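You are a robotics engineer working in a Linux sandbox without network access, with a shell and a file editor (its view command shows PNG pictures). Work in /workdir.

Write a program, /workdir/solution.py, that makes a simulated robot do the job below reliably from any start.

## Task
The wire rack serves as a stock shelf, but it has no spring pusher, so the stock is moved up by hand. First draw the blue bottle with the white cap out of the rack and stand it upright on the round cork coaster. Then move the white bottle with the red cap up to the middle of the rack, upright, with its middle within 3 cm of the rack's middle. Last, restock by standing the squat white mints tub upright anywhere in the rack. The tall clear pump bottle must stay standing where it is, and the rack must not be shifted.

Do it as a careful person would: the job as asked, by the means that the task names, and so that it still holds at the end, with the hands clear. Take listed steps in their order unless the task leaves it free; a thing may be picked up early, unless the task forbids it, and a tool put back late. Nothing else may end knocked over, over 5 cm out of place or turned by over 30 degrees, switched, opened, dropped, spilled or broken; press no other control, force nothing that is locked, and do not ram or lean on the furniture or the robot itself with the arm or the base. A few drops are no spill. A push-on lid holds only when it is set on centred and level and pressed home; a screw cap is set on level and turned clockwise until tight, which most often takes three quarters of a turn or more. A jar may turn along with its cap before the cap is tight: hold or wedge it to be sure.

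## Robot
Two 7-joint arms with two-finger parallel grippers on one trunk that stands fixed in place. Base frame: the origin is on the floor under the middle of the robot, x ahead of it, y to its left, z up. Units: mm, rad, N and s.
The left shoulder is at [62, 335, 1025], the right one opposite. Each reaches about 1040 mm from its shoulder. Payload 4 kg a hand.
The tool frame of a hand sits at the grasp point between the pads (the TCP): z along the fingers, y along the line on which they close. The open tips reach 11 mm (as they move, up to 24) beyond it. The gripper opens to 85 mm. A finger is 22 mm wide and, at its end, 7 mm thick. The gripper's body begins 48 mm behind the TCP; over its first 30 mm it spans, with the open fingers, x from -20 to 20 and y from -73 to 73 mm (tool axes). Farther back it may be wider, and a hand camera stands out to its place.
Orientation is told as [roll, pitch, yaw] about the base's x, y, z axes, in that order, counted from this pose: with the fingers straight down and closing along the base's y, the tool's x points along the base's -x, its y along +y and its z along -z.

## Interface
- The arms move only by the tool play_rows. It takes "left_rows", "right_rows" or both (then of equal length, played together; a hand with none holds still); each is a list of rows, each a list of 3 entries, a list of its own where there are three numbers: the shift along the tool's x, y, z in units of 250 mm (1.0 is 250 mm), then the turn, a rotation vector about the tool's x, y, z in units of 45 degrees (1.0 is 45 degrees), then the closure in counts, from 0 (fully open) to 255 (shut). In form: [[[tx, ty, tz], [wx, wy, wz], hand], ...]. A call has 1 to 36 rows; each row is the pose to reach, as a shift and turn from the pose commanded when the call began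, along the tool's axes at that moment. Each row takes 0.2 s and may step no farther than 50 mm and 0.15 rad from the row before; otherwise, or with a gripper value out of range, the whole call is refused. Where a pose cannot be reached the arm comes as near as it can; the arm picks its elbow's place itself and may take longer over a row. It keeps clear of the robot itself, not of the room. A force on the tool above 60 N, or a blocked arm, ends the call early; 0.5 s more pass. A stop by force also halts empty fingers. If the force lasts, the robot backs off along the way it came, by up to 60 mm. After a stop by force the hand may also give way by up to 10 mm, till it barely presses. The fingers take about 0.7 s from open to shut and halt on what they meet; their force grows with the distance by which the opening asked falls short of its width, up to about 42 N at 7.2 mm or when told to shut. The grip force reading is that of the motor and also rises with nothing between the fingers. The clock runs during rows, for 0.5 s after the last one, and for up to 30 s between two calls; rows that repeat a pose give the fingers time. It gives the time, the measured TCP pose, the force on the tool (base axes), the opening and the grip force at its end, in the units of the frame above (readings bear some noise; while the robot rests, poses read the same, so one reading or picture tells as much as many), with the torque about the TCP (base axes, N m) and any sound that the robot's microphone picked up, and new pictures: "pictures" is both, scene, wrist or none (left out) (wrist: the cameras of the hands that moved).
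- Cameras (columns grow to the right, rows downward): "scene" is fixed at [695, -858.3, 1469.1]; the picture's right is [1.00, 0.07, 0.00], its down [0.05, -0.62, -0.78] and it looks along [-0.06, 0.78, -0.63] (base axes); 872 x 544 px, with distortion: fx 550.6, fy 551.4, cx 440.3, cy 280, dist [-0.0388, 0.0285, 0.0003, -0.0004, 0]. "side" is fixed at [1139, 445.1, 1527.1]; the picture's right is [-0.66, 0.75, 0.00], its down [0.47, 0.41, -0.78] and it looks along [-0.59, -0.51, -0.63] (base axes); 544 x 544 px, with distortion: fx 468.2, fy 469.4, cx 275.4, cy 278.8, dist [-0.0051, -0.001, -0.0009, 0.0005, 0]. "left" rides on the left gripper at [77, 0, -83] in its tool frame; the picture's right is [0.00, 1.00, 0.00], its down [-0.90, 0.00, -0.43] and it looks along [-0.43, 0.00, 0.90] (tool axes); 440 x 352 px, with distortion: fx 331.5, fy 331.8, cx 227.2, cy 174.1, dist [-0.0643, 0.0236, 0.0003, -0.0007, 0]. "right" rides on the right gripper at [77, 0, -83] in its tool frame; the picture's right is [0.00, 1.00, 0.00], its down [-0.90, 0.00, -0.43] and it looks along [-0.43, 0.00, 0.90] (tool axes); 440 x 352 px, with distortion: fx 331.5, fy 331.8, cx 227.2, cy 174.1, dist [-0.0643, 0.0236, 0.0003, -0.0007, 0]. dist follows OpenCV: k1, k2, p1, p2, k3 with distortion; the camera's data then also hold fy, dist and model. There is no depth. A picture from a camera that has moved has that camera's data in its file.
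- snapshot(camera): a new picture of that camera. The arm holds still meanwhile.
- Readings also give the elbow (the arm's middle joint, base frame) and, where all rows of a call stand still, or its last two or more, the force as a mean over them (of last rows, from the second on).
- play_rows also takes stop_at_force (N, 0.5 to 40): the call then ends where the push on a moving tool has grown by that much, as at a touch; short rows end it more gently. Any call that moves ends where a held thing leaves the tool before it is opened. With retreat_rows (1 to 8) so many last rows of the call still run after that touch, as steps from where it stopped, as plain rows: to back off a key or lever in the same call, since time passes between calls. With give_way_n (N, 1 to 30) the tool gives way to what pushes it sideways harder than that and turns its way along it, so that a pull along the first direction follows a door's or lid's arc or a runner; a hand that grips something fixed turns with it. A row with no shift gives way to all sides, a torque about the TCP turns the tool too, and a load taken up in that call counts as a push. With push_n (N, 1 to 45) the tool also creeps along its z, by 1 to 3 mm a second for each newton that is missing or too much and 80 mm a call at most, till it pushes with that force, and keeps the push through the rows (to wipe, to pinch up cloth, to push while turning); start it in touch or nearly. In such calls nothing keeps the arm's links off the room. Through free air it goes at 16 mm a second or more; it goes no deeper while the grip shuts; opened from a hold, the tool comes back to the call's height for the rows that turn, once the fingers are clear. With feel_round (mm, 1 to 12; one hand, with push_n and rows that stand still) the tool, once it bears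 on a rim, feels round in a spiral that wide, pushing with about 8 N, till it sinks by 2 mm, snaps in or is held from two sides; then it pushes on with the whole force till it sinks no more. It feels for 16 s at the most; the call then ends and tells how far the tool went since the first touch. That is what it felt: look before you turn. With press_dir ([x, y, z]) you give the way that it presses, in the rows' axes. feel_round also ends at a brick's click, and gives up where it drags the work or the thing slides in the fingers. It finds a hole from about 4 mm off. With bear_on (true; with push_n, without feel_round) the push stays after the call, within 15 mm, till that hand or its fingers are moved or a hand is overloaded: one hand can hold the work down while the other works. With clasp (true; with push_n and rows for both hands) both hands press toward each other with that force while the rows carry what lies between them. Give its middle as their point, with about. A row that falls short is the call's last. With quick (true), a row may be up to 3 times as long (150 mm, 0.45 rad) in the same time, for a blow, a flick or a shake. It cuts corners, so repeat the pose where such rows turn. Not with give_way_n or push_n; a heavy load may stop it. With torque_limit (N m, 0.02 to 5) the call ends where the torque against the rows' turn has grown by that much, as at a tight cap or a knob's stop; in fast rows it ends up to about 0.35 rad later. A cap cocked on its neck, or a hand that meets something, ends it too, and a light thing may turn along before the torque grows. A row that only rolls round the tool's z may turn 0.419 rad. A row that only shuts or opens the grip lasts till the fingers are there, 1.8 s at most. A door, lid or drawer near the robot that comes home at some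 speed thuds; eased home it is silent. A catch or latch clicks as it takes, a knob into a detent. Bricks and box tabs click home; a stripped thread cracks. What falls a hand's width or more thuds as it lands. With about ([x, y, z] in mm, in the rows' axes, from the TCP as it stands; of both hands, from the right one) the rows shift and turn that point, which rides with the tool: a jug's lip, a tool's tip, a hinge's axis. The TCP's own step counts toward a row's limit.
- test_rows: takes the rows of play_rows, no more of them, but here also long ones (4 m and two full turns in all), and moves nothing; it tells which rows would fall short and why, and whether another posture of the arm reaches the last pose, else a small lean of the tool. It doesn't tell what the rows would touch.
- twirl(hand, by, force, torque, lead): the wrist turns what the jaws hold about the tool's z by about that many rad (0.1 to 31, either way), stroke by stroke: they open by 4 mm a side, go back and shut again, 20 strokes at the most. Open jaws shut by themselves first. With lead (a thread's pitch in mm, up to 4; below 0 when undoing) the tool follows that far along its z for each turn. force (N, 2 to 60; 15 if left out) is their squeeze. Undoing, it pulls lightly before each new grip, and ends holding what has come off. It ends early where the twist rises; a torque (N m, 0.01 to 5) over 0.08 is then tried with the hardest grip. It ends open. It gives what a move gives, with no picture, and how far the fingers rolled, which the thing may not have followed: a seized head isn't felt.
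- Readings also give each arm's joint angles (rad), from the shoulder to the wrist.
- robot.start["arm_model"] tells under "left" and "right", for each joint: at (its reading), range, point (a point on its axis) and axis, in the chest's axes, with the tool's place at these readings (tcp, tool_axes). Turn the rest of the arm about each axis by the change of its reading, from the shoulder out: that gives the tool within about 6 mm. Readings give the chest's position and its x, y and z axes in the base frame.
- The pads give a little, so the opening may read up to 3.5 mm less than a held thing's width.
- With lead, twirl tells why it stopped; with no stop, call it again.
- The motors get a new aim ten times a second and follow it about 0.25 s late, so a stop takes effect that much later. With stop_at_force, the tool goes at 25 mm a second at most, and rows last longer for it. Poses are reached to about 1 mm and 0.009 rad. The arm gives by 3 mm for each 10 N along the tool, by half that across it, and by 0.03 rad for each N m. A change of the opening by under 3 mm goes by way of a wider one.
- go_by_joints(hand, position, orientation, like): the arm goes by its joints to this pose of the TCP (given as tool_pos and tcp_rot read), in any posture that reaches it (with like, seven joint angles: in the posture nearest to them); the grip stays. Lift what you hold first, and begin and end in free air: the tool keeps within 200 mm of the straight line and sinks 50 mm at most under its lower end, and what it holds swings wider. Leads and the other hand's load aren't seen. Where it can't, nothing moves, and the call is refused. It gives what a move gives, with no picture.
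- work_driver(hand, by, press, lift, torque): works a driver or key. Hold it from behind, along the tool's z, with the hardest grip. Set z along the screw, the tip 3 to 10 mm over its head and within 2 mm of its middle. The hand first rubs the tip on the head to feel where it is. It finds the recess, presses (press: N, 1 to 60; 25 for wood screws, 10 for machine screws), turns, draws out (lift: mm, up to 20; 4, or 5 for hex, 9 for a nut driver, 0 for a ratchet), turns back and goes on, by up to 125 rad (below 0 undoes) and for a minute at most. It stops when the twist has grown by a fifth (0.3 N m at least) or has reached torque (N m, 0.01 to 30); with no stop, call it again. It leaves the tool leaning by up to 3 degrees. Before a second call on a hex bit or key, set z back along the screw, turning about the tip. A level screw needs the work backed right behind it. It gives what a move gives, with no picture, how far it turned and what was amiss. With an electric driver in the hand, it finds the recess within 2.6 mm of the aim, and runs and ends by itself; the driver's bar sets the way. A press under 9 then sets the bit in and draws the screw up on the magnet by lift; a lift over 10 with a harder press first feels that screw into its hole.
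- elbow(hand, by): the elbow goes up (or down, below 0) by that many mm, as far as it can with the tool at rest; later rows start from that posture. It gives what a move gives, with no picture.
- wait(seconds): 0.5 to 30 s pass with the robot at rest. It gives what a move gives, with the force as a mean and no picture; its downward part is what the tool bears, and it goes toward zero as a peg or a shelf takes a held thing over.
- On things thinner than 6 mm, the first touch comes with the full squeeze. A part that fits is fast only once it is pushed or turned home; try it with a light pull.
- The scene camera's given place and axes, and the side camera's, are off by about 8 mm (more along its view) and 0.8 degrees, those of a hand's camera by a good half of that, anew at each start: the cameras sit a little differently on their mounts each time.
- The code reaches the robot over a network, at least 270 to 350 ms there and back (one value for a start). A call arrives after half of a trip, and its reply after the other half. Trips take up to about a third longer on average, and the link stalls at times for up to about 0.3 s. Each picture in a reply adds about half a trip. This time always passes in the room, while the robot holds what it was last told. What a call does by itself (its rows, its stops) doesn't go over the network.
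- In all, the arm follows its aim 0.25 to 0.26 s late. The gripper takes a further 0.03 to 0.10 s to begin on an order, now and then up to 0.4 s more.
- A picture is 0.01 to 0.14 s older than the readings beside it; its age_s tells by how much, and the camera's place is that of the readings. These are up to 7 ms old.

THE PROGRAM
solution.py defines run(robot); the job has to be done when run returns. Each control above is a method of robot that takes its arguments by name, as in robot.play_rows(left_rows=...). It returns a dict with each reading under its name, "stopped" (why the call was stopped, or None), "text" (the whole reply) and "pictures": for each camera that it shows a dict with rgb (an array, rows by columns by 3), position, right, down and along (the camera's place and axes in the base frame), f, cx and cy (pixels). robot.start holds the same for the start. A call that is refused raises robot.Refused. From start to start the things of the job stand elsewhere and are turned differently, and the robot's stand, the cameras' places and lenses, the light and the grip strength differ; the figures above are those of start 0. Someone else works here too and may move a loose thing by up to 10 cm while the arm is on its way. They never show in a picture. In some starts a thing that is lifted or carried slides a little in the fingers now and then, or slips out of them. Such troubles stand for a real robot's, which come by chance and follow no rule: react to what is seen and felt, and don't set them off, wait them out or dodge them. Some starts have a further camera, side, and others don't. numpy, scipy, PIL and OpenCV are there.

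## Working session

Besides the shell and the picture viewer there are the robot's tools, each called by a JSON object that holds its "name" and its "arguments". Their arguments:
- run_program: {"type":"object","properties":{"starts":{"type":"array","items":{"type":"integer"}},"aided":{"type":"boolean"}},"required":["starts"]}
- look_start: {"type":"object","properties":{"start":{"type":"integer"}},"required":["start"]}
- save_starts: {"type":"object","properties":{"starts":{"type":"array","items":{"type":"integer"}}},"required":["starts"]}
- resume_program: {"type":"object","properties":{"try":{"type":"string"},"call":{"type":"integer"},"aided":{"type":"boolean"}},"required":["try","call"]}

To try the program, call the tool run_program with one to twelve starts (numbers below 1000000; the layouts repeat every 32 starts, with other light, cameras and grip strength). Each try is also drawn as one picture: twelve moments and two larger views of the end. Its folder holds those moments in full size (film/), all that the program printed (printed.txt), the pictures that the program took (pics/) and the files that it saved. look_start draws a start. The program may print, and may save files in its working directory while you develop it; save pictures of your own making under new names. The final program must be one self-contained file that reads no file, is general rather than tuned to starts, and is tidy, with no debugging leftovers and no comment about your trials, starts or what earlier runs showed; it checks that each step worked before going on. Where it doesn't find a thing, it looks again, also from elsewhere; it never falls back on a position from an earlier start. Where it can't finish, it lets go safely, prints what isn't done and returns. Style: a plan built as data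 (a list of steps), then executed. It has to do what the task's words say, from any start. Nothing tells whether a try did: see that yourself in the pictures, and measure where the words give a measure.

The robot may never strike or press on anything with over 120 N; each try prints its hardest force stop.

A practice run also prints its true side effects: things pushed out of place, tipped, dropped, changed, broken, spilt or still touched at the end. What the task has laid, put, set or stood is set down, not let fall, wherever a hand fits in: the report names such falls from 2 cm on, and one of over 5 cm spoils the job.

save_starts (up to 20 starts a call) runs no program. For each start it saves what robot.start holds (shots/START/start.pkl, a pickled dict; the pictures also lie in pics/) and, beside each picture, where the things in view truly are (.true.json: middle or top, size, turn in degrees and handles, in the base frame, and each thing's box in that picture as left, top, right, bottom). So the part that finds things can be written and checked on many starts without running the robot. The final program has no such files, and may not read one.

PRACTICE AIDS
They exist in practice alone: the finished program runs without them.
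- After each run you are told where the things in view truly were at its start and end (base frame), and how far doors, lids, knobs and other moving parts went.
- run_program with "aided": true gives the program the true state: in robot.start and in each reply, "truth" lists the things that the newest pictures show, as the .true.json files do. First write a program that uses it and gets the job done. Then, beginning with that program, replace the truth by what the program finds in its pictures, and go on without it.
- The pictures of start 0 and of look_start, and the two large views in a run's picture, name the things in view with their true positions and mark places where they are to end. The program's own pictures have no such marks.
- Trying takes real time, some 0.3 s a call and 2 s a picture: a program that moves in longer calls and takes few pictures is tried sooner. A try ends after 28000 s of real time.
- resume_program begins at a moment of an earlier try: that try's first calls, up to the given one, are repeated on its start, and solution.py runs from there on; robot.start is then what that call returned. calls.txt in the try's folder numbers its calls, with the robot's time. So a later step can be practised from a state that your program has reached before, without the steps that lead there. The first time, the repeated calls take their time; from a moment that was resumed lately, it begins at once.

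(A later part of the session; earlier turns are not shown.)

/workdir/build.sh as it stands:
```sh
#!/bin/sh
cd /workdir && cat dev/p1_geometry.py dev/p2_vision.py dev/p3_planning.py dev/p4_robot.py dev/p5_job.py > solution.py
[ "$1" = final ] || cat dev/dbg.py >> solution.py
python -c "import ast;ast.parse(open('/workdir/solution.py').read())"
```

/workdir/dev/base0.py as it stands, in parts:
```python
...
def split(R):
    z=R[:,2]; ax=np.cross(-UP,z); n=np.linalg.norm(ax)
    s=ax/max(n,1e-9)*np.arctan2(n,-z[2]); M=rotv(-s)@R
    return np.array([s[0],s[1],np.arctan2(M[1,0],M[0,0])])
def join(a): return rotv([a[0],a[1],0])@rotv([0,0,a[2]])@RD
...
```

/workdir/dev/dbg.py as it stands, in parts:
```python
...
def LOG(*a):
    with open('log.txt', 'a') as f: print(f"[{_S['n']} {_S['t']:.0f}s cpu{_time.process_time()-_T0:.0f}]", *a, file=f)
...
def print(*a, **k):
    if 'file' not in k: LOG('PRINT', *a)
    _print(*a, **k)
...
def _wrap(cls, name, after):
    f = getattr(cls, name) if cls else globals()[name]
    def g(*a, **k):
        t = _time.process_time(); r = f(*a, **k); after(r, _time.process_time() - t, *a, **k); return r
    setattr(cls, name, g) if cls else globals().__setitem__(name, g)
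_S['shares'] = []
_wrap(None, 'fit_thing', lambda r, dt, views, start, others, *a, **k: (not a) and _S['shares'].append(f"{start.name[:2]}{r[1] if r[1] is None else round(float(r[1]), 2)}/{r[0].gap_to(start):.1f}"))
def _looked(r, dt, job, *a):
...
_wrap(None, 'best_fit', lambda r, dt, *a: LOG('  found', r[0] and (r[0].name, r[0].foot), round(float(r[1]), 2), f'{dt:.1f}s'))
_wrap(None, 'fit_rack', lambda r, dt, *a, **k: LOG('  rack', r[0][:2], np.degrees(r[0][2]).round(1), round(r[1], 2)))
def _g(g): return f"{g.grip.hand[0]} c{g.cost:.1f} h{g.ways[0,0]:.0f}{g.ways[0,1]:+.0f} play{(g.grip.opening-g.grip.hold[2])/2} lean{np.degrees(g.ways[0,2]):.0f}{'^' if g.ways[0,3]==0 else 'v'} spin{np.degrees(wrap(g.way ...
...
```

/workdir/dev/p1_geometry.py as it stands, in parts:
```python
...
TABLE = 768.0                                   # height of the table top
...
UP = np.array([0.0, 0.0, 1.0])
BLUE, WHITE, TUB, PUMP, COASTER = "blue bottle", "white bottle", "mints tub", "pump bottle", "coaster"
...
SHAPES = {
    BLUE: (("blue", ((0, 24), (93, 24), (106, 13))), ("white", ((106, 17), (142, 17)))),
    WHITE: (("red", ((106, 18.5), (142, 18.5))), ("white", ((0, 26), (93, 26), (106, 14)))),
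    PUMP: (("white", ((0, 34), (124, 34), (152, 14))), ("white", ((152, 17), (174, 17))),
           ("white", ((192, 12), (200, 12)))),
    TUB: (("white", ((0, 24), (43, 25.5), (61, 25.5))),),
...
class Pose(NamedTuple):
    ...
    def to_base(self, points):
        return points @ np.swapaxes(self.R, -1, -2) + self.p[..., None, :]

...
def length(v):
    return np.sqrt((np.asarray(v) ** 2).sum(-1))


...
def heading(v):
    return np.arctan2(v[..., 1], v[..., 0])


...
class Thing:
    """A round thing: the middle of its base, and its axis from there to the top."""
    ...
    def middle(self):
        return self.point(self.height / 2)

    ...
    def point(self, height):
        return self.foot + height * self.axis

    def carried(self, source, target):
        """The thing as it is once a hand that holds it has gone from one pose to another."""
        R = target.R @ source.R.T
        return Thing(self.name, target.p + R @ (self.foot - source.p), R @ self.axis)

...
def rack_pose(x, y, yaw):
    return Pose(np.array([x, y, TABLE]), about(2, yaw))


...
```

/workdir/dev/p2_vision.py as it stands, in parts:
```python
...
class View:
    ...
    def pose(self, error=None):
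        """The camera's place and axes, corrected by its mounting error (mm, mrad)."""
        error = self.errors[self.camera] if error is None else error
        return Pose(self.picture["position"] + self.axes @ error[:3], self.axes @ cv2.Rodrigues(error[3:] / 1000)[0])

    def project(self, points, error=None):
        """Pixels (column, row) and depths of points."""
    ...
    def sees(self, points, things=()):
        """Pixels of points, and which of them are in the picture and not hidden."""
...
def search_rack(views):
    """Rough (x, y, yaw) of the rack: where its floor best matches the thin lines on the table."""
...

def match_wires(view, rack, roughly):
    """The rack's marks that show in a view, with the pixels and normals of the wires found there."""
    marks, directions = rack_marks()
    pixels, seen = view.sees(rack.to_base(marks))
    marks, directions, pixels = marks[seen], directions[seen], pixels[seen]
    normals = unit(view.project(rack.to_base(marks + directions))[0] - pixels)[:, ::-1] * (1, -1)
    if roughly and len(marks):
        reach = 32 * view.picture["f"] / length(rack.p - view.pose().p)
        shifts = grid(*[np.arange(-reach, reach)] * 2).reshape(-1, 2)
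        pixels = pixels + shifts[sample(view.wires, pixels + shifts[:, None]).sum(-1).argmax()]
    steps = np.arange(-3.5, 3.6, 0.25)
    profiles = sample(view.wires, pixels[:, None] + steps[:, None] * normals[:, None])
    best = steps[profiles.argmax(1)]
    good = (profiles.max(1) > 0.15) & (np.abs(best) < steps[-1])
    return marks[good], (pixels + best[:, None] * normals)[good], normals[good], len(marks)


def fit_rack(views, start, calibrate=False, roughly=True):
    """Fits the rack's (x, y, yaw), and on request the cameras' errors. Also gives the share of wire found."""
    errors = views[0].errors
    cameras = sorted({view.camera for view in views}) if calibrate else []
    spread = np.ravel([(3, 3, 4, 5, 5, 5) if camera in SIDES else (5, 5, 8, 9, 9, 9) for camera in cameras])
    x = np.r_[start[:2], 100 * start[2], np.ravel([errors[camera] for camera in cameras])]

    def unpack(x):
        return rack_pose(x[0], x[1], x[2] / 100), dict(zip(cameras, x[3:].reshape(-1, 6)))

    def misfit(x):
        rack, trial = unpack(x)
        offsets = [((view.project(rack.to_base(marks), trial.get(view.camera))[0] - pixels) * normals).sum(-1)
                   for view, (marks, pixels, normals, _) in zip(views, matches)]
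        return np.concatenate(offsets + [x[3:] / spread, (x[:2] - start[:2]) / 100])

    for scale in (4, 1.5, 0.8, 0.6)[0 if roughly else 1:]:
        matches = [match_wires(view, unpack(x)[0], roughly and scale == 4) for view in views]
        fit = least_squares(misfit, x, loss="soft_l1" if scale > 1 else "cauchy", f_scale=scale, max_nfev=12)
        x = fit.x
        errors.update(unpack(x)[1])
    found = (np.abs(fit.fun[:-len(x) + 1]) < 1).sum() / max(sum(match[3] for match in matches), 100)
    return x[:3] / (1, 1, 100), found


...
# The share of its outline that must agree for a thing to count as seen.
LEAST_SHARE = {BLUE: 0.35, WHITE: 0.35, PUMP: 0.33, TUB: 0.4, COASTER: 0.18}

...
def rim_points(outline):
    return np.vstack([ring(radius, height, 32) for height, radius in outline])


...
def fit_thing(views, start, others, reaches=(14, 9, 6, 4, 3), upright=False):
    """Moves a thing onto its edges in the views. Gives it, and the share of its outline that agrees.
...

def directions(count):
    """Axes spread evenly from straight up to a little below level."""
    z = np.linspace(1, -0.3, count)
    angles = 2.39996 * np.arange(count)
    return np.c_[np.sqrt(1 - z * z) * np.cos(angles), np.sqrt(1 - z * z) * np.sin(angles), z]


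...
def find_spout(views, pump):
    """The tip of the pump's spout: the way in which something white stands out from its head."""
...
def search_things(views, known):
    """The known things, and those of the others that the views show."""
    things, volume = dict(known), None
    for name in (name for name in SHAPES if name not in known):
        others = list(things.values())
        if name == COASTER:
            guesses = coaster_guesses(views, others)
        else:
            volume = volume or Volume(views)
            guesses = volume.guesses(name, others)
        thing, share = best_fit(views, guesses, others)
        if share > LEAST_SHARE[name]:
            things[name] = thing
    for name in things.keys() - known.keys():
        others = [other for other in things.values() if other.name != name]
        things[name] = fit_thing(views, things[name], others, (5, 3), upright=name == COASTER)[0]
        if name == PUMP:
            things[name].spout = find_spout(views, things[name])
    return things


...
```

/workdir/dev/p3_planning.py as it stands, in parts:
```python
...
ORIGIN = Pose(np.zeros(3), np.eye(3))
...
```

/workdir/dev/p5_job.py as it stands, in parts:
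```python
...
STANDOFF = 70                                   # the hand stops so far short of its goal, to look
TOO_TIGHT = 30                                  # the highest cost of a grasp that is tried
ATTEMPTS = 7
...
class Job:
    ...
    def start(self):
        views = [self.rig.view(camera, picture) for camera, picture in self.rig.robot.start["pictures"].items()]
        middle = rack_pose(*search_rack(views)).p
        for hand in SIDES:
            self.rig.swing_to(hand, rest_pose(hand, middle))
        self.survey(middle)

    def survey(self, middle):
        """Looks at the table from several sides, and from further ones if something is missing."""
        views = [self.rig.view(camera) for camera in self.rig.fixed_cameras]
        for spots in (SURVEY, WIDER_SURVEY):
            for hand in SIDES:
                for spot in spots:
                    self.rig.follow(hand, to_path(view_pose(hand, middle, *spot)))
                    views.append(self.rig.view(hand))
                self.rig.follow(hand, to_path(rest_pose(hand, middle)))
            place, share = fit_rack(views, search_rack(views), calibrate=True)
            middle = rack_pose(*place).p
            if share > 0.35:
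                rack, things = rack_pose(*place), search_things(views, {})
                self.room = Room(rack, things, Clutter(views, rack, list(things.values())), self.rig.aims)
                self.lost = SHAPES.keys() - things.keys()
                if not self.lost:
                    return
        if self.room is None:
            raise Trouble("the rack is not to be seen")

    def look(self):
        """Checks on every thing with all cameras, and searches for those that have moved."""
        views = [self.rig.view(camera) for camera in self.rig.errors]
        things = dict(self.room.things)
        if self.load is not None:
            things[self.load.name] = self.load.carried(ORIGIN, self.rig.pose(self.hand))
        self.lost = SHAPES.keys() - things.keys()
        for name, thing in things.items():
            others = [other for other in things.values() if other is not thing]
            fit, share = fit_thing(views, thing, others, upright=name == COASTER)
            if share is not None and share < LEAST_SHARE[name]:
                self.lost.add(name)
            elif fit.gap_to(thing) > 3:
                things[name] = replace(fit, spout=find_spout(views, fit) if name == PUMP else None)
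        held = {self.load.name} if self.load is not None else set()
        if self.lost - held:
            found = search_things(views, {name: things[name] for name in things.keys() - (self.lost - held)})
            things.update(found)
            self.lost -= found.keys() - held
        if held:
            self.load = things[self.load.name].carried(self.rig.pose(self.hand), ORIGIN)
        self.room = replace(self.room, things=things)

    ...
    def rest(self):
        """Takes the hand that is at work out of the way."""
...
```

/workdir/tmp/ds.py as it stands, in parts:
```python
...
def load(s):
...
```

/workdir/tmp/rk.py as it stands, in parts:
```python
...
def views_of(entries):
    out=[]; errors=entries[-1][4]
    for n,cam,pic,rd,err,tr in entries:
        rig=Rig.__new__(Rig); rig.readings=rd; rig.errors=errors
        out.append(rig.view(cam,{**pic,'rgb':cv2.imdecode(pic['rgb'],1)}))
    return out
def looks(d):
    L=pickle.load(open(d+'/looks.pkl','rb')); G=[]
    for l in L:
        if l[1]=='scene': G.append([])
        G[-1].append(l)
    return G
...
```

```bash
cd /workdir && python - <<'E'
import re
def sub(f,a,b,n=1):
    s=open(f).read(); assert s.count(a)>=1,(f,a); open(f,'w').write(s.replace(a,b,n))
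P5='dev/p5_job.py'; P2='dev/p2_vision.py'
sub(P2,"def match_wires(view, rack, roughly):","def match_wires(view, rack, roughly):")
sub(P2,"def fit_rack(views, start, calibrate=False, roughly=True):","def fit_rack(views, start, calibrate=False):")
sub(P2,"for scale in (4, 1.5, 0.8, 0.6)[0 if roughly else 1:]:","for scale in (4, 1.5, 0.8, 0.6):")
sub(P2,"unpack(x)[0], roughly and scale == 4)","unpack(x)[0], roughly=scale == 4)")
sub(P5,'''        things = dict(self.room.things)
        if self.load''','''        things, rack = dict(self.room.things), self.room.rack
        place, share = fit_rack(views, np.r_[rack.p[:2], heading(rack.R[:, 0])])
        if share < RACK_SHARE:
            place, share = fit_rack(views, search_rack(views))
        if share > RACK_SHARE:
            rack = rack_pose(*place)
        if self.load''')
sub(P5,"self.room = replace(self.room, things=things)","self.room = replace(self.room, rack=rack, things=things)")
sub(P5,"if share > 0.35:","if share > RACK_SHARE:")
sub(P2,"LEAST_SHARE = {","RACK_SHARE = 0.35\nLEAST_SHARE = {")
sub('dev/dbg.py',"_wrap(None, 'fit_rack', lambda r, dt, *a, **k: LOG(","_wrap(None, 'fit_rack', lambda r, dt, *a, **k: _S['shares'].append(f'R{r[0][:2]}{np.degrees(r[0][2]):.1f}/{r[1]:.2f}') if not k else LOG(")
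E
./build.sh
```

```text
(no output)
```

{"name": "run_program", "arguments": {"starts": [96,81,75,90], "aided": true}}

```text
start 96: the program ran to its end; ended at 273 s after 111 calls; force stops 0; side effects: none; picture: runs/010_start96/film.png
truly, at the start (base frame, mm): hand lotion bottle middle [702.0, -214.0, 825.0], turned -90.0 degrees; coaster top [633.0, 227.0, 774.0], turned 82.0 degrees; lens cleaner bottle middle [890.0, -242.0, 827.0], turned -91.0 degrees; wire rack top [767.0, -156.0, 778.0], turned -90.0 degrees; mints tub middle [720.0, -449.0, 794.0], turned -90.0 degrees; hand gel bottle middle [827.0, -233.0, 848.0], turned -92.0 degrees; hand lotion cap middle [702.0, -214.0, 892.0], turned -90.0 degrees; coaster middle [633.0, 227.0, 771.0], turned 82.0 degrees
truly, at the end (base frame, mm): hand lotion bottle middle [632.0, 227.0, 831.0], turned -91.0 degrees; coaster top [633.0, 227.0, 774.0], turned 82.0 degrees; lens cleaner bottle middle [767.0, -156.0, 836.0], turned -89.0 degrees; wire rack top [767.0, -156.0, 778.0], turned -90.0 degrees; mints tub middle [769.0, -61.0, 804.0], turned -89.0 degrees; hand gel bottle middle [826.0, -233.0, 848.0], turned -92.0 degrees; hand lotion cap middle [632.0, 227.0, 898.0], turned -91.0 degrees; gel pump middle [827.0, -226.0, 961.0], slid to -0.0 (shut 0.0, open 14.0); gel pump collar middle [826.0, -233.0, 860.0], turned -92.0 degrees; lens cleaner cap middle [767.0, -156.0, 902.0], turned -89.0 degrees
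truly, parts that move: gel pump slides from 0 (shut) to 14 (open) mm: -0 at the start, -0 to -0 on the way, -0 at the end

start 81: the program ran to its end; ended at 126 s after 49 calls; force stops 0; side effects: none; picture: runs/010_start81/film.png
truly, at the start (base frame, mm): hand lotion bottle middle [752.0, -263.0, 825.0], turned -90.0 degrees; coaster top [781.0, 173.0, 774.0], turned 94.0 degrees; lens cleaner bottle middle [940.0, -291.0, 827.0], turned -91.0 degrees; wire rack top [817.0, -205.0, 778.0], turned -90.0 degrees; mints tub middle [770.0, -498.0, 794.0], turned -90.0 degrees; hand gel bottle middle [876.0, -283.0, 848.0], turned -96.0 degrees; coaster middle [781.0, 173.0, 771.0], turned 94.0 degrees; hand lotion cap middle [752.0, -263.0, 892.0], turned -90.0 degrees
truly, at the end (base frame, mm): hand lotion bottle middle [780.0, 174.0, 831.0], turned -88.0 degrees; coaster top [781.0, 173.0, 774.0], turned 94.0 degrees; lens cleaner bottle middle [940.0, -291.0, 827.0], turned -91.0 degrees; wire rack top [817.0, -205.0, 778.0], turned -90.0 degrees; mints tub middle [770.0, -498.0, 794.0], turned -90.0 degrees; hand gel bottle middle [876.0, -283.0, 848.0], turned -96.0 degrees; gel pump middle [877.0, -275.0, 961.0], slid to -0.0 (shut 0.0, open 14.0); mints cap middle [770.0, -498.0, 820.0], turned -90.0 degrees; hand lotion cap middle [780.0, 174.0, 898.0], turned -88.0 degrees
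truly, parts that move: gel pump slides from 0 (shut) to 14 (open) mm: -0 at the start, -0 to -0 on the way, -0 at the end
While trying to move the white bottle to the middle of the rack: there is no way to take the white bottle
While trying to move the white bottle to the middle of the rack: there is no way to take the white bottle
While trying to move the white bottle to the middle of the rack: there is no way to take the white bottle
While trying to move the white bottle to the middle of the rack: there is no way to take the white bottle
While trying to move the white bottle to the middle of the rack: there is no way to take the white bottle
While trying to move the white bottle to the middle of the rack: there is no way to take the white bottle
While trying to move the white bottle to the middle of the rack: there is no way to take the white bottle
Not done: move the white bottle to the middle of the rack
Not done: stand the mints tub in the rack

start 75: the program ran to its end; ended at 262 s after 112 calls; force stops 0; side effects: none; picture: runs/010_start75/film.png
truly, at the start (base frame, mm): hand lotion bottle middle [702.0, -263.0, 825.0], turned -90.0 degrees; coaster top [821.0, 212.0, 774.0], turned 27.0 degrees; lens cleaner bottle middle [890.0, -291.0, 827.0], turned -91.0 degrees; wire rack top [767.0, -205.0, 778.0], turned -90.0 degrees; mints tub middle [720.0, -498.0, 794.0], turned -90.0 degrees; hand gel bottle middle [822.0, -276.0, 848.0], turned -107.0 degrees; hand lotion cap middle [702.0, -263.0, 892.0], turned -90.0 degrees; gel pump middle [824.0, -268.0, 961.0], slid to -0.0 (shut 0.0, open 14.0); mints cap middle [720.0, -498.0, 820.0], turned -90.0 degrees; gel pump collar middle [822.0, -276.0, 860.0], turned -107.0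 degrees
truly, at the end (base frame, mm): hand lotion bottle middle [822.0, 211.0, 831.0], turned -90.0 degrees; coaster top [821.0, 212.0, 774.0], turned 27.0 degrees; lens cleaner bottle middle [768.0, -207.0, 836.0], turned -117.0 degrees; wire rack top [767.0, -205.0, 778.0], turned -90.0 degrees; mints tub middle [770.0, -108.0, 804.0], turned -91.0 degrees; hand gel bottle middle [821.0, -274.0, 848.0], turned -102.0 degrees; gel pump middle [823.0, -266.0, 961.0], slid to -0.0 (shut 0.0, open 14.0); gel pump collar middle [821.0, -274.0, 860.0], turned -102.0 degrees; lens cleaner cap middle [768.0, -207.0, 902.0], turned -117.0 degrees
truly, parts that move: gel pump slides from 0 (shut) to 14 (open) mm: -0 at the start, -0 to -0 on the way, -0 at the end; latch of network plug A turns from 0 (shut) to 4 (open) degrees: -0 at the start, -0 to -0 on the way, -0 at the end

start 90: the program ran to its end; ended at 269 s after 112 calls; force stops 0; side effects: none; picture: runs/010_start90/film.png
truly, at the start (base frame, mm): hand lotion bottle middle [702.0, -270.0, 825.0], turned -90.0 degrees; coaster top [641.0, 296.0, 774.0], turned -65.0 degrees; lens cleaner bottle middle [890.0, -278.0, 827.0], turned -91.0 degrees; wire rack top [767.0, -192.0, 778.0], turned -90.0 degrees; mints tub middle [720.0, -485.0, 794.0], turned -90.0 degrees; hand gel bottle middle [822.0, -263.0, 848.0], turned -107.0 degrees; hand lotion cap middle [702.0, -270.0, 892.0], turned -90.0 degrees; mints cap middle [720.0, -485.0, 820.0], turned -90.0 degrees; gel pump middle [824.0, -255.0, 961.0], slid to -0.0 (shut 0.0, open 14.0); gel pump collar middle [822.0, -263.0, 860.0], turned -107.0 degrees
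truly, at the end (base frame, mm): hand lotion bottle middle [640.0, 298.0, 831.0], turned -91.0 degrees; coaster top [641.0, 296.0, 774.0], turned -65.0 degrees; lens cleaner bottle middle [768.0, -191.0, 836.0], turned -126.0 degrees; wire rack top [767.0, -192.0, 778.0], turned -90.0 degrees; mints tub middle [769.0, -96.0, 804.0], turned -85.0 degrees; hand gel bottle middle [822.0, -263.0, 848.0], turned -108.0 degrees; hand lotion cap middle [640.0, 298.0, 898.0], turned -91.0 degrees; gel pump middle [824.0, -256.0, 961.0], slid to -0.0 (shut 0.0, open 14.0); gel pump collar middle [822.0, -263.0, 860.0], turned -108.0 degrees; lens cleaner cap middle [768.0, -191.0, 902.0], turned -126.0 degrees; coaster middle [641.0, 296.0, 771.0], turned -65.0 degrees
truly, parts that move: gel pump slides from 0 (shut) to 14 (open) mm: -0 at the start, -0 to -0 on the way, -0 at the end
```

```bash
cd /workdir && grep -v "play\|go_b" runs/010_start81/log.txt | tail -32 | cut -c1-330 | head -22; grep -h "CHOSE white" runs/010_*/log.txt
```

```text
[49 123s cpu34] LOOK 1.1s R[ 816.6 -204.4]-1.3/0.77 bl0.73/1.4 wh0.75/1.9 pu0.7/1.6 mi0.89/1.2 co0.54/1.3 | blue[780 174   6]t0 err[ 0.1 -0.2  0.2]/0 whit[ 943 -293    3]t4 err[-0.3 -0.2  1.7]/-0 pump[ 877 -281    4]t1 err[0.5 0.9 3.8]/1 mint[ 766 -503    1]t10 err[-1.9 -0.9  0.8]/10 coas[780 173   0]t0 err[-1.1  0.1  0. ]/0 los
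[49 123s cpu39]   grasps [ 49.6  51.1  51.1  51.6  54.6  60.1 156.8 178.2 191.5 794.5] 4.7s
[49 123s cpu43]   grasps [ 57.5  58.3  58.6  64.4  70.8  73.8 140.8 159.3 160.4 181.5] 4.4s
[49 123s cpu46]   grasps [   349.3    601.4   1054.4   1346.1   1500.9  17164.4 233833.1 977196.1] 2.9s
[49 123s cpu46] PRINT While trying to move the white bottle to the middle of the rack: there is no way to take the white bottle
[49 123s cpu51]   grasps [  52.3   52.3   52.5   56.5   62.7   64.2   65.5  189.4 2120.4 3398.1] 4.6s
[49 123s cpu55]   grasps [  58.6   63.4   68.5   71.2   75.5   76.9  140.5  158.7  186.8 1159.4] 3.9s
[49 123s cpu58]   grasps [   436.     581.1   1167.    1223.    3729.8  16156.4  82507.6 878484.8] 3.1s
[49 123s cpu58] PRINT While trying to move the white bottle to the middle of the rack: there is no way to take the white bottle
[49 123s cpu63]   grasps [ 50.6  51.9  53.6  55.8  57.1  68.1  84.  175.4 188.1 549.2] 4.8s
[49 123s cpu68]   grasps [ 58.5  58.8  59.3  69.7  86.4 131.9 165.9 184.3 237.3 504.9] 4.6s
[49 123s cpu71]   grasps [   379.2    555.4   1171.8   1614.2  14191.6  26397.1 190400.3 548088.5] 3.7s
[49 123s cpu71] PRINT While trying to move the white bottle to the middle of the rack: there is no way to take the white bottle
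[49 123s cpu77]   grasps [ 51.3  51.9  52.8  55.8  56.8  63.4  74.1 128.5 156.6 231.1] 5.7s
[49 123s cpu82]   grasps [  57.4   58.2   60.6   66.5   78.7  129.9  161.8  173.3  202.9 1119.4] 5.4s
[49 123s cpu86]   grasps [   341.7    407.1    434.9    609.1   1169.8   2244.  102928.9 311077.2] 3.7s
[49 123s cpu86] PRINT While trying to move the white bottle to the middle of the rack: there is no way to take the white bottle
[49 123s cpu92]   grasps [ 52.5  52.7  52.8  55.   57.1  65.8  77.2 224.  244.3 530.5] 5.5s
[49 123s cpu97]   grasps [  57.9   59.4   60.5   60.8  131.7  158.6  171.1  646.3  800.9 1154.8] 5.2s
[49 123s cpu100]   grasps [   387.3    481.8    573.7   1039.9   1195.3   1403.1  50372.4 106782.6] 3.4s
[49 123s cpu100] PRINT While trying to move the white bottle to the middle of the rack: there is no way to take the white bottle
[49 123s cpu106]   grasps [  51.6   51.8   52.7   53.6   53.8   55.9  128.3  208.6  258.4 1607.2] 5.3s
[50 128s cpu43] CHOSE white bottle r c5.6 h146+2 play9.0 lean20^ spin[  9.9 -16.9] goal[ 767.1 -204.4  778. ] 8.7s
[50 135s cpu48] CHOSE white bottle r c8.4 h148-5 play9.0 lean19^ spin[ -8.3 -45.7] goal[ 766.5 -203.8  778. ] 13.0s
[50 124s cpu47] CHOSE white bottle r c7.8 h148+2 play9.0 lean20^ spin[0.6 0.3] goal[ 766.5 -156.1  778. ] 13.8s
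```

```bash
cd /workdir && cat > tmp/up.py <<'E'
src=open('/workdir/tmp/rk.py').read().split("if __name__")[0]; exec(src)
NAMES={BLUE: ('hand lotion bottle', 57.5), WHITE: ('lens cleaner bottle', 57.5), PUMP: ('hand gel bottle', 80), TUB: ('mints tub', 26)}
for d in sys.argv[1:]:
    G=looks(d); V=views_of(G[1]); V=views_of([ (*e[:4],G[2][0][4],e[5]) for e in G[1]]); T=search_things(V,{}); tr=G[1][-1][5]; o=[]
    for n,(tn,m) in NAMES.items():
        if n not in T or T[n].tilt>0.35 or tn not in tr: continue
        oth=[t for k,t in T.items() if k!=n]
        for VV in (V,views_of(G[2])):
            f,s=fit_thing(VV,T[n],oth); u,su=fit_thing(VV,Thing(n,np.r_[T[n].middle[:2],TABLE],UP),oth,upright=True)
            if s: o.append(f"{n[:2]} T{tr[tn]['tilt']} t{np.degrees(f.tilt):.0f} z{f.foot[2]-TABLE:.0f} {su/s:.2f}")
    print(d[-3:],' | '.join(o))
E
ls runs | tr '\n' ' '; (python tmp/up.py runs/007_start* > tmp/o1.txt 2>&1 &); python tmp/up.py runs/010_start* runs/008_start92 runs/006_start*; sleep 10; cat tmp/o1.txt
```

```text
003_start5 004_start32 004_start35 004_start41 004_start47 004_start52 004_start55 004_start56 004_start57 004_start59 004_start60 004_start61 004_start62 005_start36 005_start68 006_start33 006_start36 007_start35 007_start36 007_start40 007_start41 007_start52 007_start55 007_start59 007_start62 008_start43 008_start49 008_start58 008_start64 008_start92 009_start58 010_start75 010_start81 010_start90 010_start96 t75 bl T0 t0 z-1 1.01 | bl T0 t0 z-1 0.99 | wh T4 t4 z0 0.74 | wh T4 t4 z1 0.77 | pu T0 t0 z1 1.01 | pu T0 t0 z3 1.02 | mi T0 t1 z-1 1.02 | mi T0 t1 z1 0.96
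t81 bl T0 t0 z-0 1.01 | bl T0 t0 z-0 1.00 | wh T4 t4 z1 0.69 | wh T4 t4 z3 0.69 | pu T0 t0 z2 0.98 | pu T0 t0 z3 0.97 | mi T0 t3 z0 0.96 | mi T0 t10 z1 0.98
t90 bl T0 t0 z-0 1.01 | bl T0 t0 z-0 0.99 | wh T4 t4 z1 0.75 | wh T4 t4 z1 0.80 | pu T0 t0 z1 1.01 | pu T0 t0 z2 1.00 | mi T0 t1 z-0 0.99 | mi T0 t1 z2 0.94
t96 bl T0 t0 z-0 1.01 | bl T0 t0 z-1 1.01 | wh T4 t4 z1 0.72 | wh T4 t4 z1 0.62 | pu T0 t0 z2 1.02 | pu T0 t0 z2 1.02 | mi T0 t0 z-1 1.03 | mi T0 t2 z-1 0.97
t92 pu T1 t1 z2 0.97 | pu T1 t1 z1 0.92 | mi T0 t1 z-1 1.05 | mi T0 t2 z-0 1.04
t33 bl T0 t1 z-0 1.02 | bl T0 t0 z0 1.01 | wh T0 t0 z-0 0.98 | wh T0 t0 z1 0.97 | pu T0 t0 z2 0.98 | pu T0 t0 z3 0.98 | mi T0 t1 z0 1.00 | mi T0 t1 z-0 1.00Traceback (most recent call last):
  File "/workdir/tmp/up.py", line 4, in <module>
    G=looks(d); V=views_of(G[1]); V=views_of([ (*e[:4],G[2][0][4],e[5]) for e in G[1]]); T=search_things(V,{}); tr=G[1][-1][5]; o=[]
                                                       ~^^^
IndexError: list index out of range
```

```bash
cd /workdir && python - <<'E'
import re
def sub(f,a,b,n=1):
    s=open(f).read(); assert s.count(a)>=1,(f,a); open(f,'w').write(s.replace(a,b,n))
P5='dev/p5_job.py'; P2='dev/p2_vision.py'
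sub(P2,'''def directions(count):''','''def locate(views, guess, others):
    """Fits a thing at rest. If it is seen about as well standing plumb, it is taken to stand so."""
    thing, share = fit_thing(views, guess, others, upright=guess.name == COASTER)
    if share and thing.tilt < 0.3:
        level = thing.foot[2] if thing.foot[2] > TABLE + 4.5 else TABLE
        plumb, plumb_share = fit_thing(views, Thing(thing.name, np.r_[thing.middle[:2], level], UP), others, upright=True)
        if (plumb_share or 0) > 0.88 * share:
            thing = plumb
    if thing.name == PUMP:
        thing = replace(thing, spout=find_spout(views, thing))
    return thing, share


def directions(count):''')
sub(P2,'''        things[name] = fit_thing(views, things[name], others, (5, 3), upright=name == COASTER)[0]
        if name == PUMP:
            things[name].spout = find_spout(views, things[name])
''','''        things[name] = locate(views, things[name], others)[0]
''')
sub(P5,'''        if self.load is not None:
            things[self.load.name] = self.load.carried(ORIGIN, self.rig.pose(self.hand))
''','''        held = set()
        if self.load is not None:
            held.add(self.load.name)
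            things[self.load.name] = self.load.carried(ORIGIN, self.rig.pose(self.hand))
''')
sub(P5,"fit, share = fit_thing(views, thing, others, upright=name == COASTER)","fit, share = (fit_thing if name in held else locate)(views, thing, others)")
sub(P5,'''                things[name] = replace(fit, spout=find_spout(views, fit) if name == PUMP else None)
        held = {self.load.name} if self.load is not None else set()
''','''                things[name] = fit
''')
sub(P5,"TOO_TIGHT = 30 ","TOO_TIGHT = 50 ")
sub('dev/dbg.py',"(not a) and _S","(not a) and (not k.get('upright') or start.name == COASTER) and _S")
E
./build.sh
```

```text
(no output)
```

{"name": "run_program", "arguments": {"starts": [113,124,120,121,125,106,111,114], "aided": true}}

```text
start 113: the program ran to its end; ended at 422 s after 153 calls; force stops 0; side effects: none; picture: runs/011_start113/film.png
truly, at the start (base frame, mm): hand lotion bottle middle [752.0, -263.0, 825.0], turned -90.0 degrees; coaster top [781.0, 173.0, 774.0], turned 94.0 degrees; lens cleaner bottle middle [940.0, -291.0, 827.0], turned -91.0 degrees; wire rack top [817.0, -205.0, 778.0], turned -90.0 degrees; mints tub middle [770.0, -498.0, 794.0], turned -90.0 degrees; hand gel bottle middle [876.0, -283.0, 848.0], turned -96.0 degrees; hand lotion cap middle [752.0, -263.0, 892.0], turned -90.0 degrees; coaster middle [781.0, 173.0, 771.0], turned 94.0 degrees; wire rack middle [817.0, -205.0, 823.0], turned -91.0 degrees
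truly, at the end (base frame, mm): hand lotion bottle middle [780.0, 173.0, 831.0], turned -91.0 degrees; coaster top [781.0, 173.0, 774.0], turned 94.0 degrees; lens cleaner bottle middle [818.0, -203.0, 836.0], turned -66.0 degrees; wire rack top [817.0, -205.0, 778.0], turned -90.0 degrees; mints tub middle [819.0, -109.0, 804.0], turned -88.0 degrees; hand gel bottle middle [876.0, -282.0, 848.0], turned -95.0 degrees; gel pump middle [877.0, -274.0, 961.0], slid to -0.0 (shut 0.0, open 14.0); hand lotion cap middle [780.0, 173.0, 898.0], turned -91.0 degrees
truly, parts that move: gel pump slides from 0 (shut) to 14 (open) mm: -0 at the start, -0 to -0 on the way, -0 at the end; latch of network plug A turns from 0 (shut) to 4 (open) degrees: -0 at the start, -0 to -0 on the way, -0 at the end
While trying to move the white bottle to the middle of the rack: stopped in row 14 (right hand): the force on the tool changed by as much as was asked; the commanded pose now lies on the row's line, as far along as the tool got
While trying to move the white bottle to the middle of the rack: stopped in row 14 (right hand): the force on the tool changed by as much as was asked; the commanded pose now lies on the row's line, as far along as the tool got

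start 124: the program ran to its end; ended at 459 s after 164 calls; force stops 0; side effects: none; picture: runs/011_start124/film.png
truly, at the start (base frame, mm): hand lotion bottle middle [760.0, -57.0, 794.0], turned 17.0 degrees; coaster top [883.0, 310.0, 774.0], turned -57.0 degrees; lens cleaner bottle middle [878.0, -58.0, 796.0], turned 7.0 degrees; wire rack top [822.0, -134.0, 778.0], turned -90.0 degrees; mints tub middle [770.0, -419.0, 794.0], turned -90.0 degrees; hand gel bottle middle [876.0, -217.0, 848.0], turned -89.0 degrees; mints cap middle [770.0, -419.0, 820.0], turned -90.0 degrees
truly, at the end (base frame, mm): hand lotion bottle middle [883.0, 311.0, 831.0], turned -115.0 degrees; coaster top [883.0, 310.0, 774.0], turned -57.0 degrees; lens cleaner bottle middle [822.0, -135.0, 836.0], turned -103.0 degrees; wire rack top [822.0, -135.0, 778.0], turned -90.0 degrees; mints tub middle [824.0, -38.0, 804.0], turned -83.0 degrees; hand gel bottle middle [877.0, -217.0, 848.0], turned -89.0 degrees
truly, parts that move: gel pump slides from 0 (shut) to 14 (open) mm: -0 at the start, -0 to -0 on the way, -0 at the end
While trying to move the white bottle to the middle of the rack: stopped in row 12 (left hand): the force on the tool changed by as much as was asked; the commanded pose now lies on the row's line, as far along as the tool got

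start 120: the program ran to its end; ended at 255 s after 106 calls; force stops 0; side effects: none; picture: runs/011_start120/film.png
truly, at the start (base frame, mm): hand lotion bottle middle [802.0, 103.0, 825.0], turned -90.0 degrees; coaster top [860.0, 460.0, 774.0], turned -11.0 degrees; lens cleaner bottle middle [941.0, 102.0, 825.0], turned -88.0 degrees; wire rack top [872.0, 103.0, 778.0], turned -90.0 degrees; mints tub middle [820.0, -182.0, 794.0], turned -90.0 degrees; hand gel bottle middle [855.0, 196.0, 811.0], turned -85.0 degrees
truly, at the end (base frame, mm): hand lotion bottle middle [861.0, 462.0, 831.0], turned -89.0 degrees; coaster top [860.0, 460.0, 774.0], turned -11.0 degrees; lens cleaner bottle middle [872.0, 103.0, 836.0], turned -87.0 degrees; wire rack top [872.0, 103.0, 778.0], turned -90.0 degrees; mints tub middle [870.0, 20.0, 805.0], turned -85.0 degrees; hand gel bottle middle [855.0, 196.0, 811.0], turned -85.0 degrees; hand lotion cap middle [861.0, 462.0, 898.0], turned -89.0 degrees
truly, parts that move: gel pump slides from 0 (shut) to 14 (open) mm: -0 at the start, -0 to -0 on the way, -0 at the end; latch of network plug A turns from 0 (shut) to 4 (open) degrees: -0 at the start, -0 to -0 on the way, -0 at the end

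start 121: the program ran to its end; ended at 266 s after 111 calls; force stops 0; side effects: none; picture: runs/011_start121/film.png
truly, at the start (base frame, mm): hand lotion bottle middle [648.0, -15.0, 825.0], turned -90.0 degrees; coaster top [783.0, 295.0, 774.0], turned 130.0 degrees; lens cleaner bottle middle [824.0, -15.0, 825.0], turned -91.0 degrees; wire rack top [698.0, -15.0, 778.0], turned -90.0 degrees; mints tub middle [666.0, -300.0, 794.0], turned -90.0 degrees; hand gel bottle middle [661.0, -95.0, 809.0], turned -89.0 degrees; gel pump middle [550.0, -77.0, 795.0], slid to -0.0 (shut 0.0, open 14.0); hand lotion cap middle [648.0, -15.0, 892.0], turned -90.0 degrees; gel pump collar middle [649.0, -94.0, 807.0], turned -89.0 degrees; mints cap middle [666.0, -300.0, 820.0], turned -90.0 degrees
truly, at the end (base frame, mm): hand lotion bottle middle [781.0, 294.0, 831.0], turned -89.0 degrees; coaster top [783.0, 295.0, 774.0], turned 130.0 degrees; lens cleaner bottle middle [698.0, -14.0, 836.0], turned -90.0 degrees; wire rack top [698.0, -15.0, 778.0], turned -90.0 degrees; mints tub middle [700.0, 81.0, 804.0], turned -86.0 degrees; hand gel bottle middle [661.0, -95.0, 809.0], turned -89.0 degrees; hand lotion cap middle [781.0, 294.0, 898.0], turned -89.0 degrees
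truly, parts that move: gel pump slides from 0 (shut) to 14 (open) mm: -0 at the start, -0 to -0 on the way, -0 at the end

start 125: the program ran to its end; ended at 269 s after 111 calls; force stops 0; side effects: none; picture: runs/011_start125/film.png
truly, at the start (base frame, mm): hand lotion bottle middle [752.0, 223.0, 825.0], turned -90.0 degrees; coaster top [739.0, 712.0, 774.0], turned -164.0 degrees; lens cleaner bottle middle [884.0, 254.0, 827.0], turned -100.0 degrees; wire rack top [822.0, 163.0, 778.0], turned -90.0 degrees; mints tub middle [770.0, -72.0, 794.0], turned -90.0 degrees; hand gel bottle middle [890.0, 56.0, 812.0], turned -118.0 degrees; hand lotion cap middle [752.0, 223.0, 892.0], turned -90.0 degrees
truly, at the end (base frame, mm): hand lotion bottle middle [738.0, 711.0, 831.0], turned -92.0 degrees; coaster top [739.0, 712.0, 774.0], turned -164.0 degrees; lens cleaner bottle middle [820.0, 162.0, 836.0], turned -112.0 degrees; wire rack top [822.0, 163.0, 778.0], turned -90.0 degrees; mints tub middle [822.0, 244.0, 804.0], turned -90.0 degrees; hand gel bottle middle [890.0, 56.0, 812.0], turned -118.0 degrees
truly, parts that move: gel pump slides from 0 (shut) to 14 (open) mm: -0 at the start, -0 to -0 on the way, -0 at the end; latch of network plug A turns from 0 (shut) to 4 (open) degrees: -0 at the start, -0 to -0 on the way, -0 at the end

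start 106: the program ran to its end; ended at 265 s after 112 calls; force stops 0; side effects: none; picture: runs/011_start106/film.png
truly, at the start (base frame, mm): hand lotion bottle middle [752.0, 74.0, 825.0], turned -90.0 degrees; coaster top [753.0, 425.0, 774.0], turned -107.0 degrees; lens cleaner bottle middle [892.0, 74.0, 825.0], turned -90.0 degrees; wire rack top [822.0, 4.0, 778.0], turned -90.0 degrees; mints tub middle [770.0, -211.0, 794.0], turned -90.0 degrees; hand gel bottle middle [892.0, 1.0, 851.0], turned -89.0 degrees; hand lotion cap middle [752.0, 74.0, 892.0], turned -90.0 degrees; mints cap middle [770.0, -211.0, 820.0], turned -90.0 degrees
truly, at the end (base frame, mm): hand lotion bottle middle [753.0, 424.0, 831.0], turned -91.0 degrees; coaster top [753.0, 425.0, 774.0], turned -107.0 degrees; lens cleaner bottle middle [822.0, 16.0, 836.0], turned -87.0 degrees; wire rack top [822.0, 4.0, 778.0], turned -90.0 degrees; mints tub middle [819.0, -78.0, 805.0], turned -97.0 degrees; hand gel bottle middle [892.0, 1.0, 851.0], turned -89.0 degrees; hand lotion cap middle [753.0, 424.0, 898.0], turned -91.0 degrees
truly, parts that move: gel pump slides from 0 (shut) to 14 (open) mm: -0 at the start, -0 to -0 on the way, -0 at the end; latch of network plug A turns from 0 (shut) to 4 (open) degrees: -0 at the start, -0 to -0 on the way, -0 at the end

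start 111: the program ran to its end; ended at 269 s after 111 calls; force stops 0; side effects: none; picture: runs/011_start111/film.png
truly, at the start (base frame, mm): hand lotion bottle middle [872.0, -16.0, 825.0], turned -92.0 degrees; coaster top [779.0, 532.0, 774.0], turned -81.0 degrees; lens cleaner bottle middle [971.0, -15.0, 825.0], turned -90.0 degrees; wire rack top [831.0, -15.0, 778.0], turned -90.0 degrees; mints tub middle [849.0, -300.0, 794.0], turned -90.0 degrees; hand gel bottle middle [1007.0, -96.0, 848.0], turned -90.0 degrees
truly, at the end (base frame, mm): hand lotion bottle middle [776.0, 532.0, 831.0], turned -92.0 degrees; coaster top [779.0, 532.0, 774.0], turned -81.0 degrees; lens cleaner bottle middle [831.0, -16.0, 836.0], turned -91.0 degrees; wire rack top [831.0, -15.0, 778.0], turned -90.0 degrees; mints tub middle [830.0, -98.0, 805.0], turned -80.0 degrees; hand gel bottle middle [1007.0, -96.0, 848.0], turned -90.0 degrees; hand lotion cap middle [776.0, 532.0, 898.0], turned -92.0 degrees
truly, parts that move: gel pump slides from 0 (shut) to 14 (open) mm: -0 at the start, -0 to -0 on the way, -0 at the end

start 114: the program ran to its end; ended at 128 s after 49 calls; force stops 0; side effects: none; picture: runs/011_start114/film.png
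truly, at the start (base frame, mm): hand lotion bottle middle [752.0, 65.0, 825.0], turned -90.0 degrees; coaster top [843.0, 466.0, 774.0], turned -146.0 degrees; lens cleaner bottle middle [892.0, 65.0, 825.0], turned -90.0 degrees; wire rack top [822.0, -5.0, 778.0], turned -90.0 degrees; mints tub middle [770.0, -220.0, 794.0], turned -90.0 degrees; hand gel bottle middle [887.0, -6.0, 851.0], turned -88.0 degrees; hand lotion cap middle [752.0, 65.0, 892.0], turned -90.0 degrees
truly, at the end (base frame, mm): hand lotion bottle middle [845.0, 466.0, 831.0], turned -97.0 degrees; coaster top [843.0, 466.0, 774.0], turned -146.0 degrees; lens cleaner bottle middle [892.0, 65.0, 825.0], turned -90.0 degrees; wire rack top [822.0, -5.0, 778.0], turned -90.0 degrees; mints tub middle [770.0, -220.0, 794.0], turned -90.0 degrees; hand gel bottle middle [887.0, -6.0, 851.0], turned -88.0 degrees; hand lotion cap middle [845.0, 466.0, 898.0], turned -97.0 degrees
truly, parts that move: gel pump slides from 0 (shut) to 14 (open) mm: -0 at the start, -0 to -0 on the way, -0 at the end; latch of network plug A turns from 0 (shut) to 4 (open) degrees: -0 at the start, -0 to -0 on the way, -0 at the end
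While trying to move the white bottle to the middle of the rack: there is no room for the white bottle
While trying to move the white bottle to the middle of the rack: there is no room for the white bottle
While trying to move the white bottle to the middle of the rack: there is no room for the white bottle
While trying to move the white bottle to the middle of the rack: there is no room for the white bottle
While trying to move the white bottle to the middle of the rack: there is no room for the white bottle
While trying to move the white bottle to the middle of the rack: there is no room for the white bottle
While trying to move the white bottle to the middle of the rack: there is no room for the white bottle
Not done: move the white bottle to the middle of the rack
Not done: stand the mints tub in the rack
```

```bash
cd /workdir && cat > lg.sh <<'E'
#!/bin/sh
# lg.sh run start from-pattern lines [width]
sed -n "/$3/,\$p" runs/$1_start$2/log.txt | sed 's/ elb .*\] *STOP.*row \([0-9]*\).*/ STOP \1/; s/ elb .*//; s/: the force on.*//; s/ s cpu[0-9]*//; s/ cpu[0-9]*//' | cut -c1-${5:-200} | head -$4
E
chmod +x lg.sh; ./lg.sh 011 113 "CHOSE white" 48 | grep -v "LOOK\|grasps\|test" ; echo; ./lg.sh 011 124 "CHOSE white" 14 330; grep LOOK runs/011_start114/log.txt | tail -1 | cut -c 90-330
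```

```text
[50 141s] CHOSE white bottle r c30.8 h132+11 play9.0 lean28^ spin[ 6.7 42.9] goal[ 816.9 -216.7  778. ] 28.3s
[51 175s]    play r 2  [539.9, -419.9, 1190.0] F [-0.5, -0.4, -0.4] op 55.3
[52 180s]    play r 16  [946.3, -291.2, 963.1] F [-0.2, 0.1, 0.1] op 55.3
[56 180s]   path L72 c2562 top962 min-5.9 0.9s ends 19.5 -5.2
[57 185s]    play r 1  [947.9, -291.6, 957.2] F [-0.1, -0.2, 0.2] op 55.3
[58 189s]    play r 14 5 [943.8, -294.3, 918.7] F [-0.1, -0.7, 1.0] op 55.3 STOP 14
[58 189s] PRINT While trying to move the white bottle to the middle of the rack: stopped in row 14 (right hand)
[62 189s]   path L575 c1404 top1190 min-1.6 1.3s ends -1.6 60.0
[63 197s]    play r 9 5 [944.5, -288.1, 950.1] F [0.1, 0.5, 0.0] op 55.3
[64 201s]    play r 16  [543.1, -420.2, 1189.8] F [-0.2, 0.2, -0.4] op 55.3
[65 203s]    play r 2  [543.1, -420.0, 1189.4] F [0.2, 0.2, -0.2] op 85.3
[66 205s]    go_b r 0  [539.9, -419.8, 1190.3] F [-0.4, -0.4, 0.6] op 85.3
[70 205s]   path L594 c2894 top1190 min-6.5 1.4s ends 60.0 -5.5
[70 205s]   path L739 cinf top1076 min-15.8 3.6s ends -5.5 13.4
[71 205s] CHOSE white bottle r c31.5 h134+9 play9.0 lean29^ spin[-2.6 16.3] goal[740.  40. 768.]R 20.0s
[72 231s]    play r 2  [540.0, -420.1, 1189.8] F [1.0, -0.4, -0.3] op 55.3
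[73 235s]    play r 16  [937.6, -294.8, 969.1] F [-0.5, 0.3, 0.8] op 55.3
[77 235s]   path L70 c2237 top968 min-6.5 1.2s ends 23.8 -5.5
[78 242s]    play r 1  [938.3, -292.6, 961.9] F [0.3, 0.8, 0.6] op 55.3
[79 245s]    play r 14 5 [941.2, -293.6, 918.5] F [0.9, -0.8, 2.8] op 55.3 STOP 14
[79 245s] PRINT While trying to move the white bottle to the middle of the rack: stopped in row 14 (right hand)
[83 245s]   path L580 c1380 top1190 min-3.9 1.3s ends -3.9 60.0
[84 253s]    play r 8 5 [940.4, -293.8, 951.1] F [0.1, 0.0, 0.0] op 55.3
[85 257s]    play r 16  [540.9, -419.5, 1188.9] F [-0.2, 0.5, 0.4] op 55.3
[86 259s]    play r 2  [541.1, -419.6, 1188.8] F [0.0, 0.0, 0.7] op 85.2
[87 260s]    go_b r 0  [540.2, -420.2, 1189.9] F [-0.4, 0.5, 0.3] op 85.2
[91 260s]   path L598 c2963 top1190 min-6.0 2.0s ends 60.0 -6.0
[91 260s]   path L548 cinf top1062 min-15.9 4.3s ends -6.0 13.5
[92 260s] CHOSE white bottle r c35.3 h132+11 play9.0 lean29^ spin[ 9.2 37.8] goal[ 816.9 -216.7  778. ] 22.0s
[93 289s]    play r 2  [540.2, -420.1, 1189.9] F [0.5, 0.5, 0.4] op 55.1
[94 293s]    play r 16  [952.3, -291.3, 959.0] F [0.4, -0.2, -0.3] op 55.1
[98 293s]   path L70 c2237 top958 min-6.0 1.1s ends 19.8 -6.0
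[99 299s]    play r 1  [951.9, -293.4, 954.7] F [0.6, -0.9, 1.1] op 55.1

[50 151s] CHOSE white bottle l c16.6 h40-15 play9.0 lean65^ spin[ 45.8 -52.9] goal[ 822.  -147.5  778. ] 24.6s
[51 182s]    play l 2  [540.3, 419.8, 1190.0] F [0.0, -0.1, -0.5] op 69.9
[52 188s]    play l 26  [840.2, -59.4, 868.6] F [0.1, 0.5, 0.0] op 69.9
[56 188s] LOOK 1.9s R[ 821.6 -135.4]-1.2/0.61 bl0.74/3.1 wh0.77/1.5 pu0.72/2.8 mi0.77/1.1 co0.59/0.7 co0.59/0.1 | blue[883 310   0]t0 err[-0.  -1.4 -5.5]/0 whit[ 867 -115   32]t95 err[ 1.1  0.  -0.8]/1 pump[ 877 -218    0]t0 err[-0.3 -0.5  0. ]/0 mint[ 770 -420    0]t0 err[-0.  -1.3  0. ]/0 coas[883 310   0]t0 err[0.2 0.4 0. ]/0
[56 188s]   path L71 c658 top869 min0.3 0.9s ends 23.9 0.3
[57 194s]    play l 1  [843.8, -58.4, 861.4] F [0.4, 0.5, 0.4] op 69.9
[58 198s]    play l 12 5 [865.2, -73.2, 812.0] F [-0.3, 0.7, -0.1] op 69.9 STOP 12
[58 198s] PRINT While trying to move the white bottle to the middle of the rack: stopped in row 12 (left hand)
[62 198s] LOOK 2.1s R[ 822.2 -135.4]-1.2/0.55 bl0.74/3.4 wh0.77/1.7 pu0.72/2.7 mi0.81/2.3 co0.59/0.7 co0.59/0.0 | blue[883 310   0]t0 err[-0.  -1.4 -5.5]/0 whit[ 867 -115   32]t95 err[ 1.1  0.  -0.8]/1 pump[ 877 -218    0]t0 err[-0.3  0.5  0. ]/0 mint[ 770 -420    0]t0 err[-0.  -1.3  0. ]/0 coas[883 310   0]t0 err[0.2 0.4 0. ]/0
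[62 198s]   path L853 c1386 top1190 min-0.0 2.1s ends -0.0 60.0
[63 208s]    play l 9 5 [847.9, -58.4, 845.4] F [0.5, -0.4, -0.1] op 69.9
[64 213s]    play l 25  [539.8, 421.3, 1188.1] F [-0.9, 0.4, 0.8] op 69.9
[65 215s]    play l 2  [539.9, 420.9, 1188.1] F [0.1, -0.1, 0.5] op 85.2
[66 217s]    go_b l 0  [540.1, 419.3, 1190.1] F [-0.1, 0.4, 0.0] op 85.2
1.9 co0.45/0.7 co0.45/0.0 | blue[846 467   8]t0 err[0.4 1.2 2.6]/0 whit[893  65   0]t0 err[ 1.1 -0.3  0.5]/0 pump[877  -7   5]t8 err[1.2 0.7 1.3]/-1 mint[ 771 -220    0]t0 err[0.6 0.1 0. ]/0 coas[844 467   0]t0 err[1.  1.4 0. ]/0 lost=
```

```bash
cd /workdir && ./lg.sh 011 113 "^\[99 " 9 | grep -v "LOOK\|grasps\|test"; cat > tmp/ov.py <<'E'
src=open('/workdir/tmp/rk.py').read().split("if __name__")[0]; exec(src)
d=sys.argv[1]; G=looks(d); V=views_of([ (*e[:4],G[2][0][4],e[5]) for e in G[1]]); T=search_things(V,{}); t=T[PUMP]
ims=[]
for g in G[1:]:
    for e,v in zip(g,views_of([ (*e[:4],G[2][0][4],e[5]) for e in g])):
        c=t.point(175); px,seen=v.sees(c[None]); dist=length(c-v.pose().p)
        if seen[0] and dist<420:
            k=8*dist/330; h=int(200/k); u,w=px[0].astype(int); im=cv2.imdecode(e[2]['rgb'],1)[:,:,::-1]
            M=np.array([[k,0,200-k*px[0,0]],[0,k,200-k*px[0,1]]]); im=cv2.warpAffine(im,M,(400,400),flags=cv2.INTER_CUBIC)
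            for _,o in SHAPES[PUMP]:
                p=(v.project(t.pose.to_base(rim_points(o)))[0]-px[0])*k+200; cv2.polylines(im,[cv2.convexHull(p.astype(np.int32))],True,(0,255,0),1)
            p=(v.project(t.spout[None])[0]-px[0])*k+200; cv2.circle(im,p[0].astype(int),3,(0,0,255),-1)
            ims.append(im)
ims=(ims+[ims[0]*0]*6)[:6]; cv2.imwrite('/workdir/tmp/a.png',np.vstack([np.hstack(ims[:3]),np.hstack(ims[3:])]))
E
python tmp/ov.py runs/011_start113
```

```text
[99 299s]    play r 1  [951.9, -293.4, 954.7] F [0.6, -0.9, 1.1] op 55.1
[100 303s]    play r 14 5 [947.0, -290.0, 903.0] F [-0.2, -0.4, -1.0] op 55.1
[101 305s]    play r 2  [946.8, -288.9, 904.2] F [-1.1, -0.4, 2.4] op 35.7
[101 305s]   place 0.3 [ 816.9 -204.8  778. ]
[101 305s]   path L334 cinf top982 min-15.5 8.7s ends -5.5 13.5
[102 321s]    play r 34 5 [917.4, -213.8, 962.9] F [0.3, -0.4, -0.5] op 35.7
[103 324s]    play r 8  [830.2, -175.8, 963.6] F [0.7, 0.2, -0.6] op 35.7
[107 324s]   place 0.2 [ 816.8 -204.8  778. ]
```

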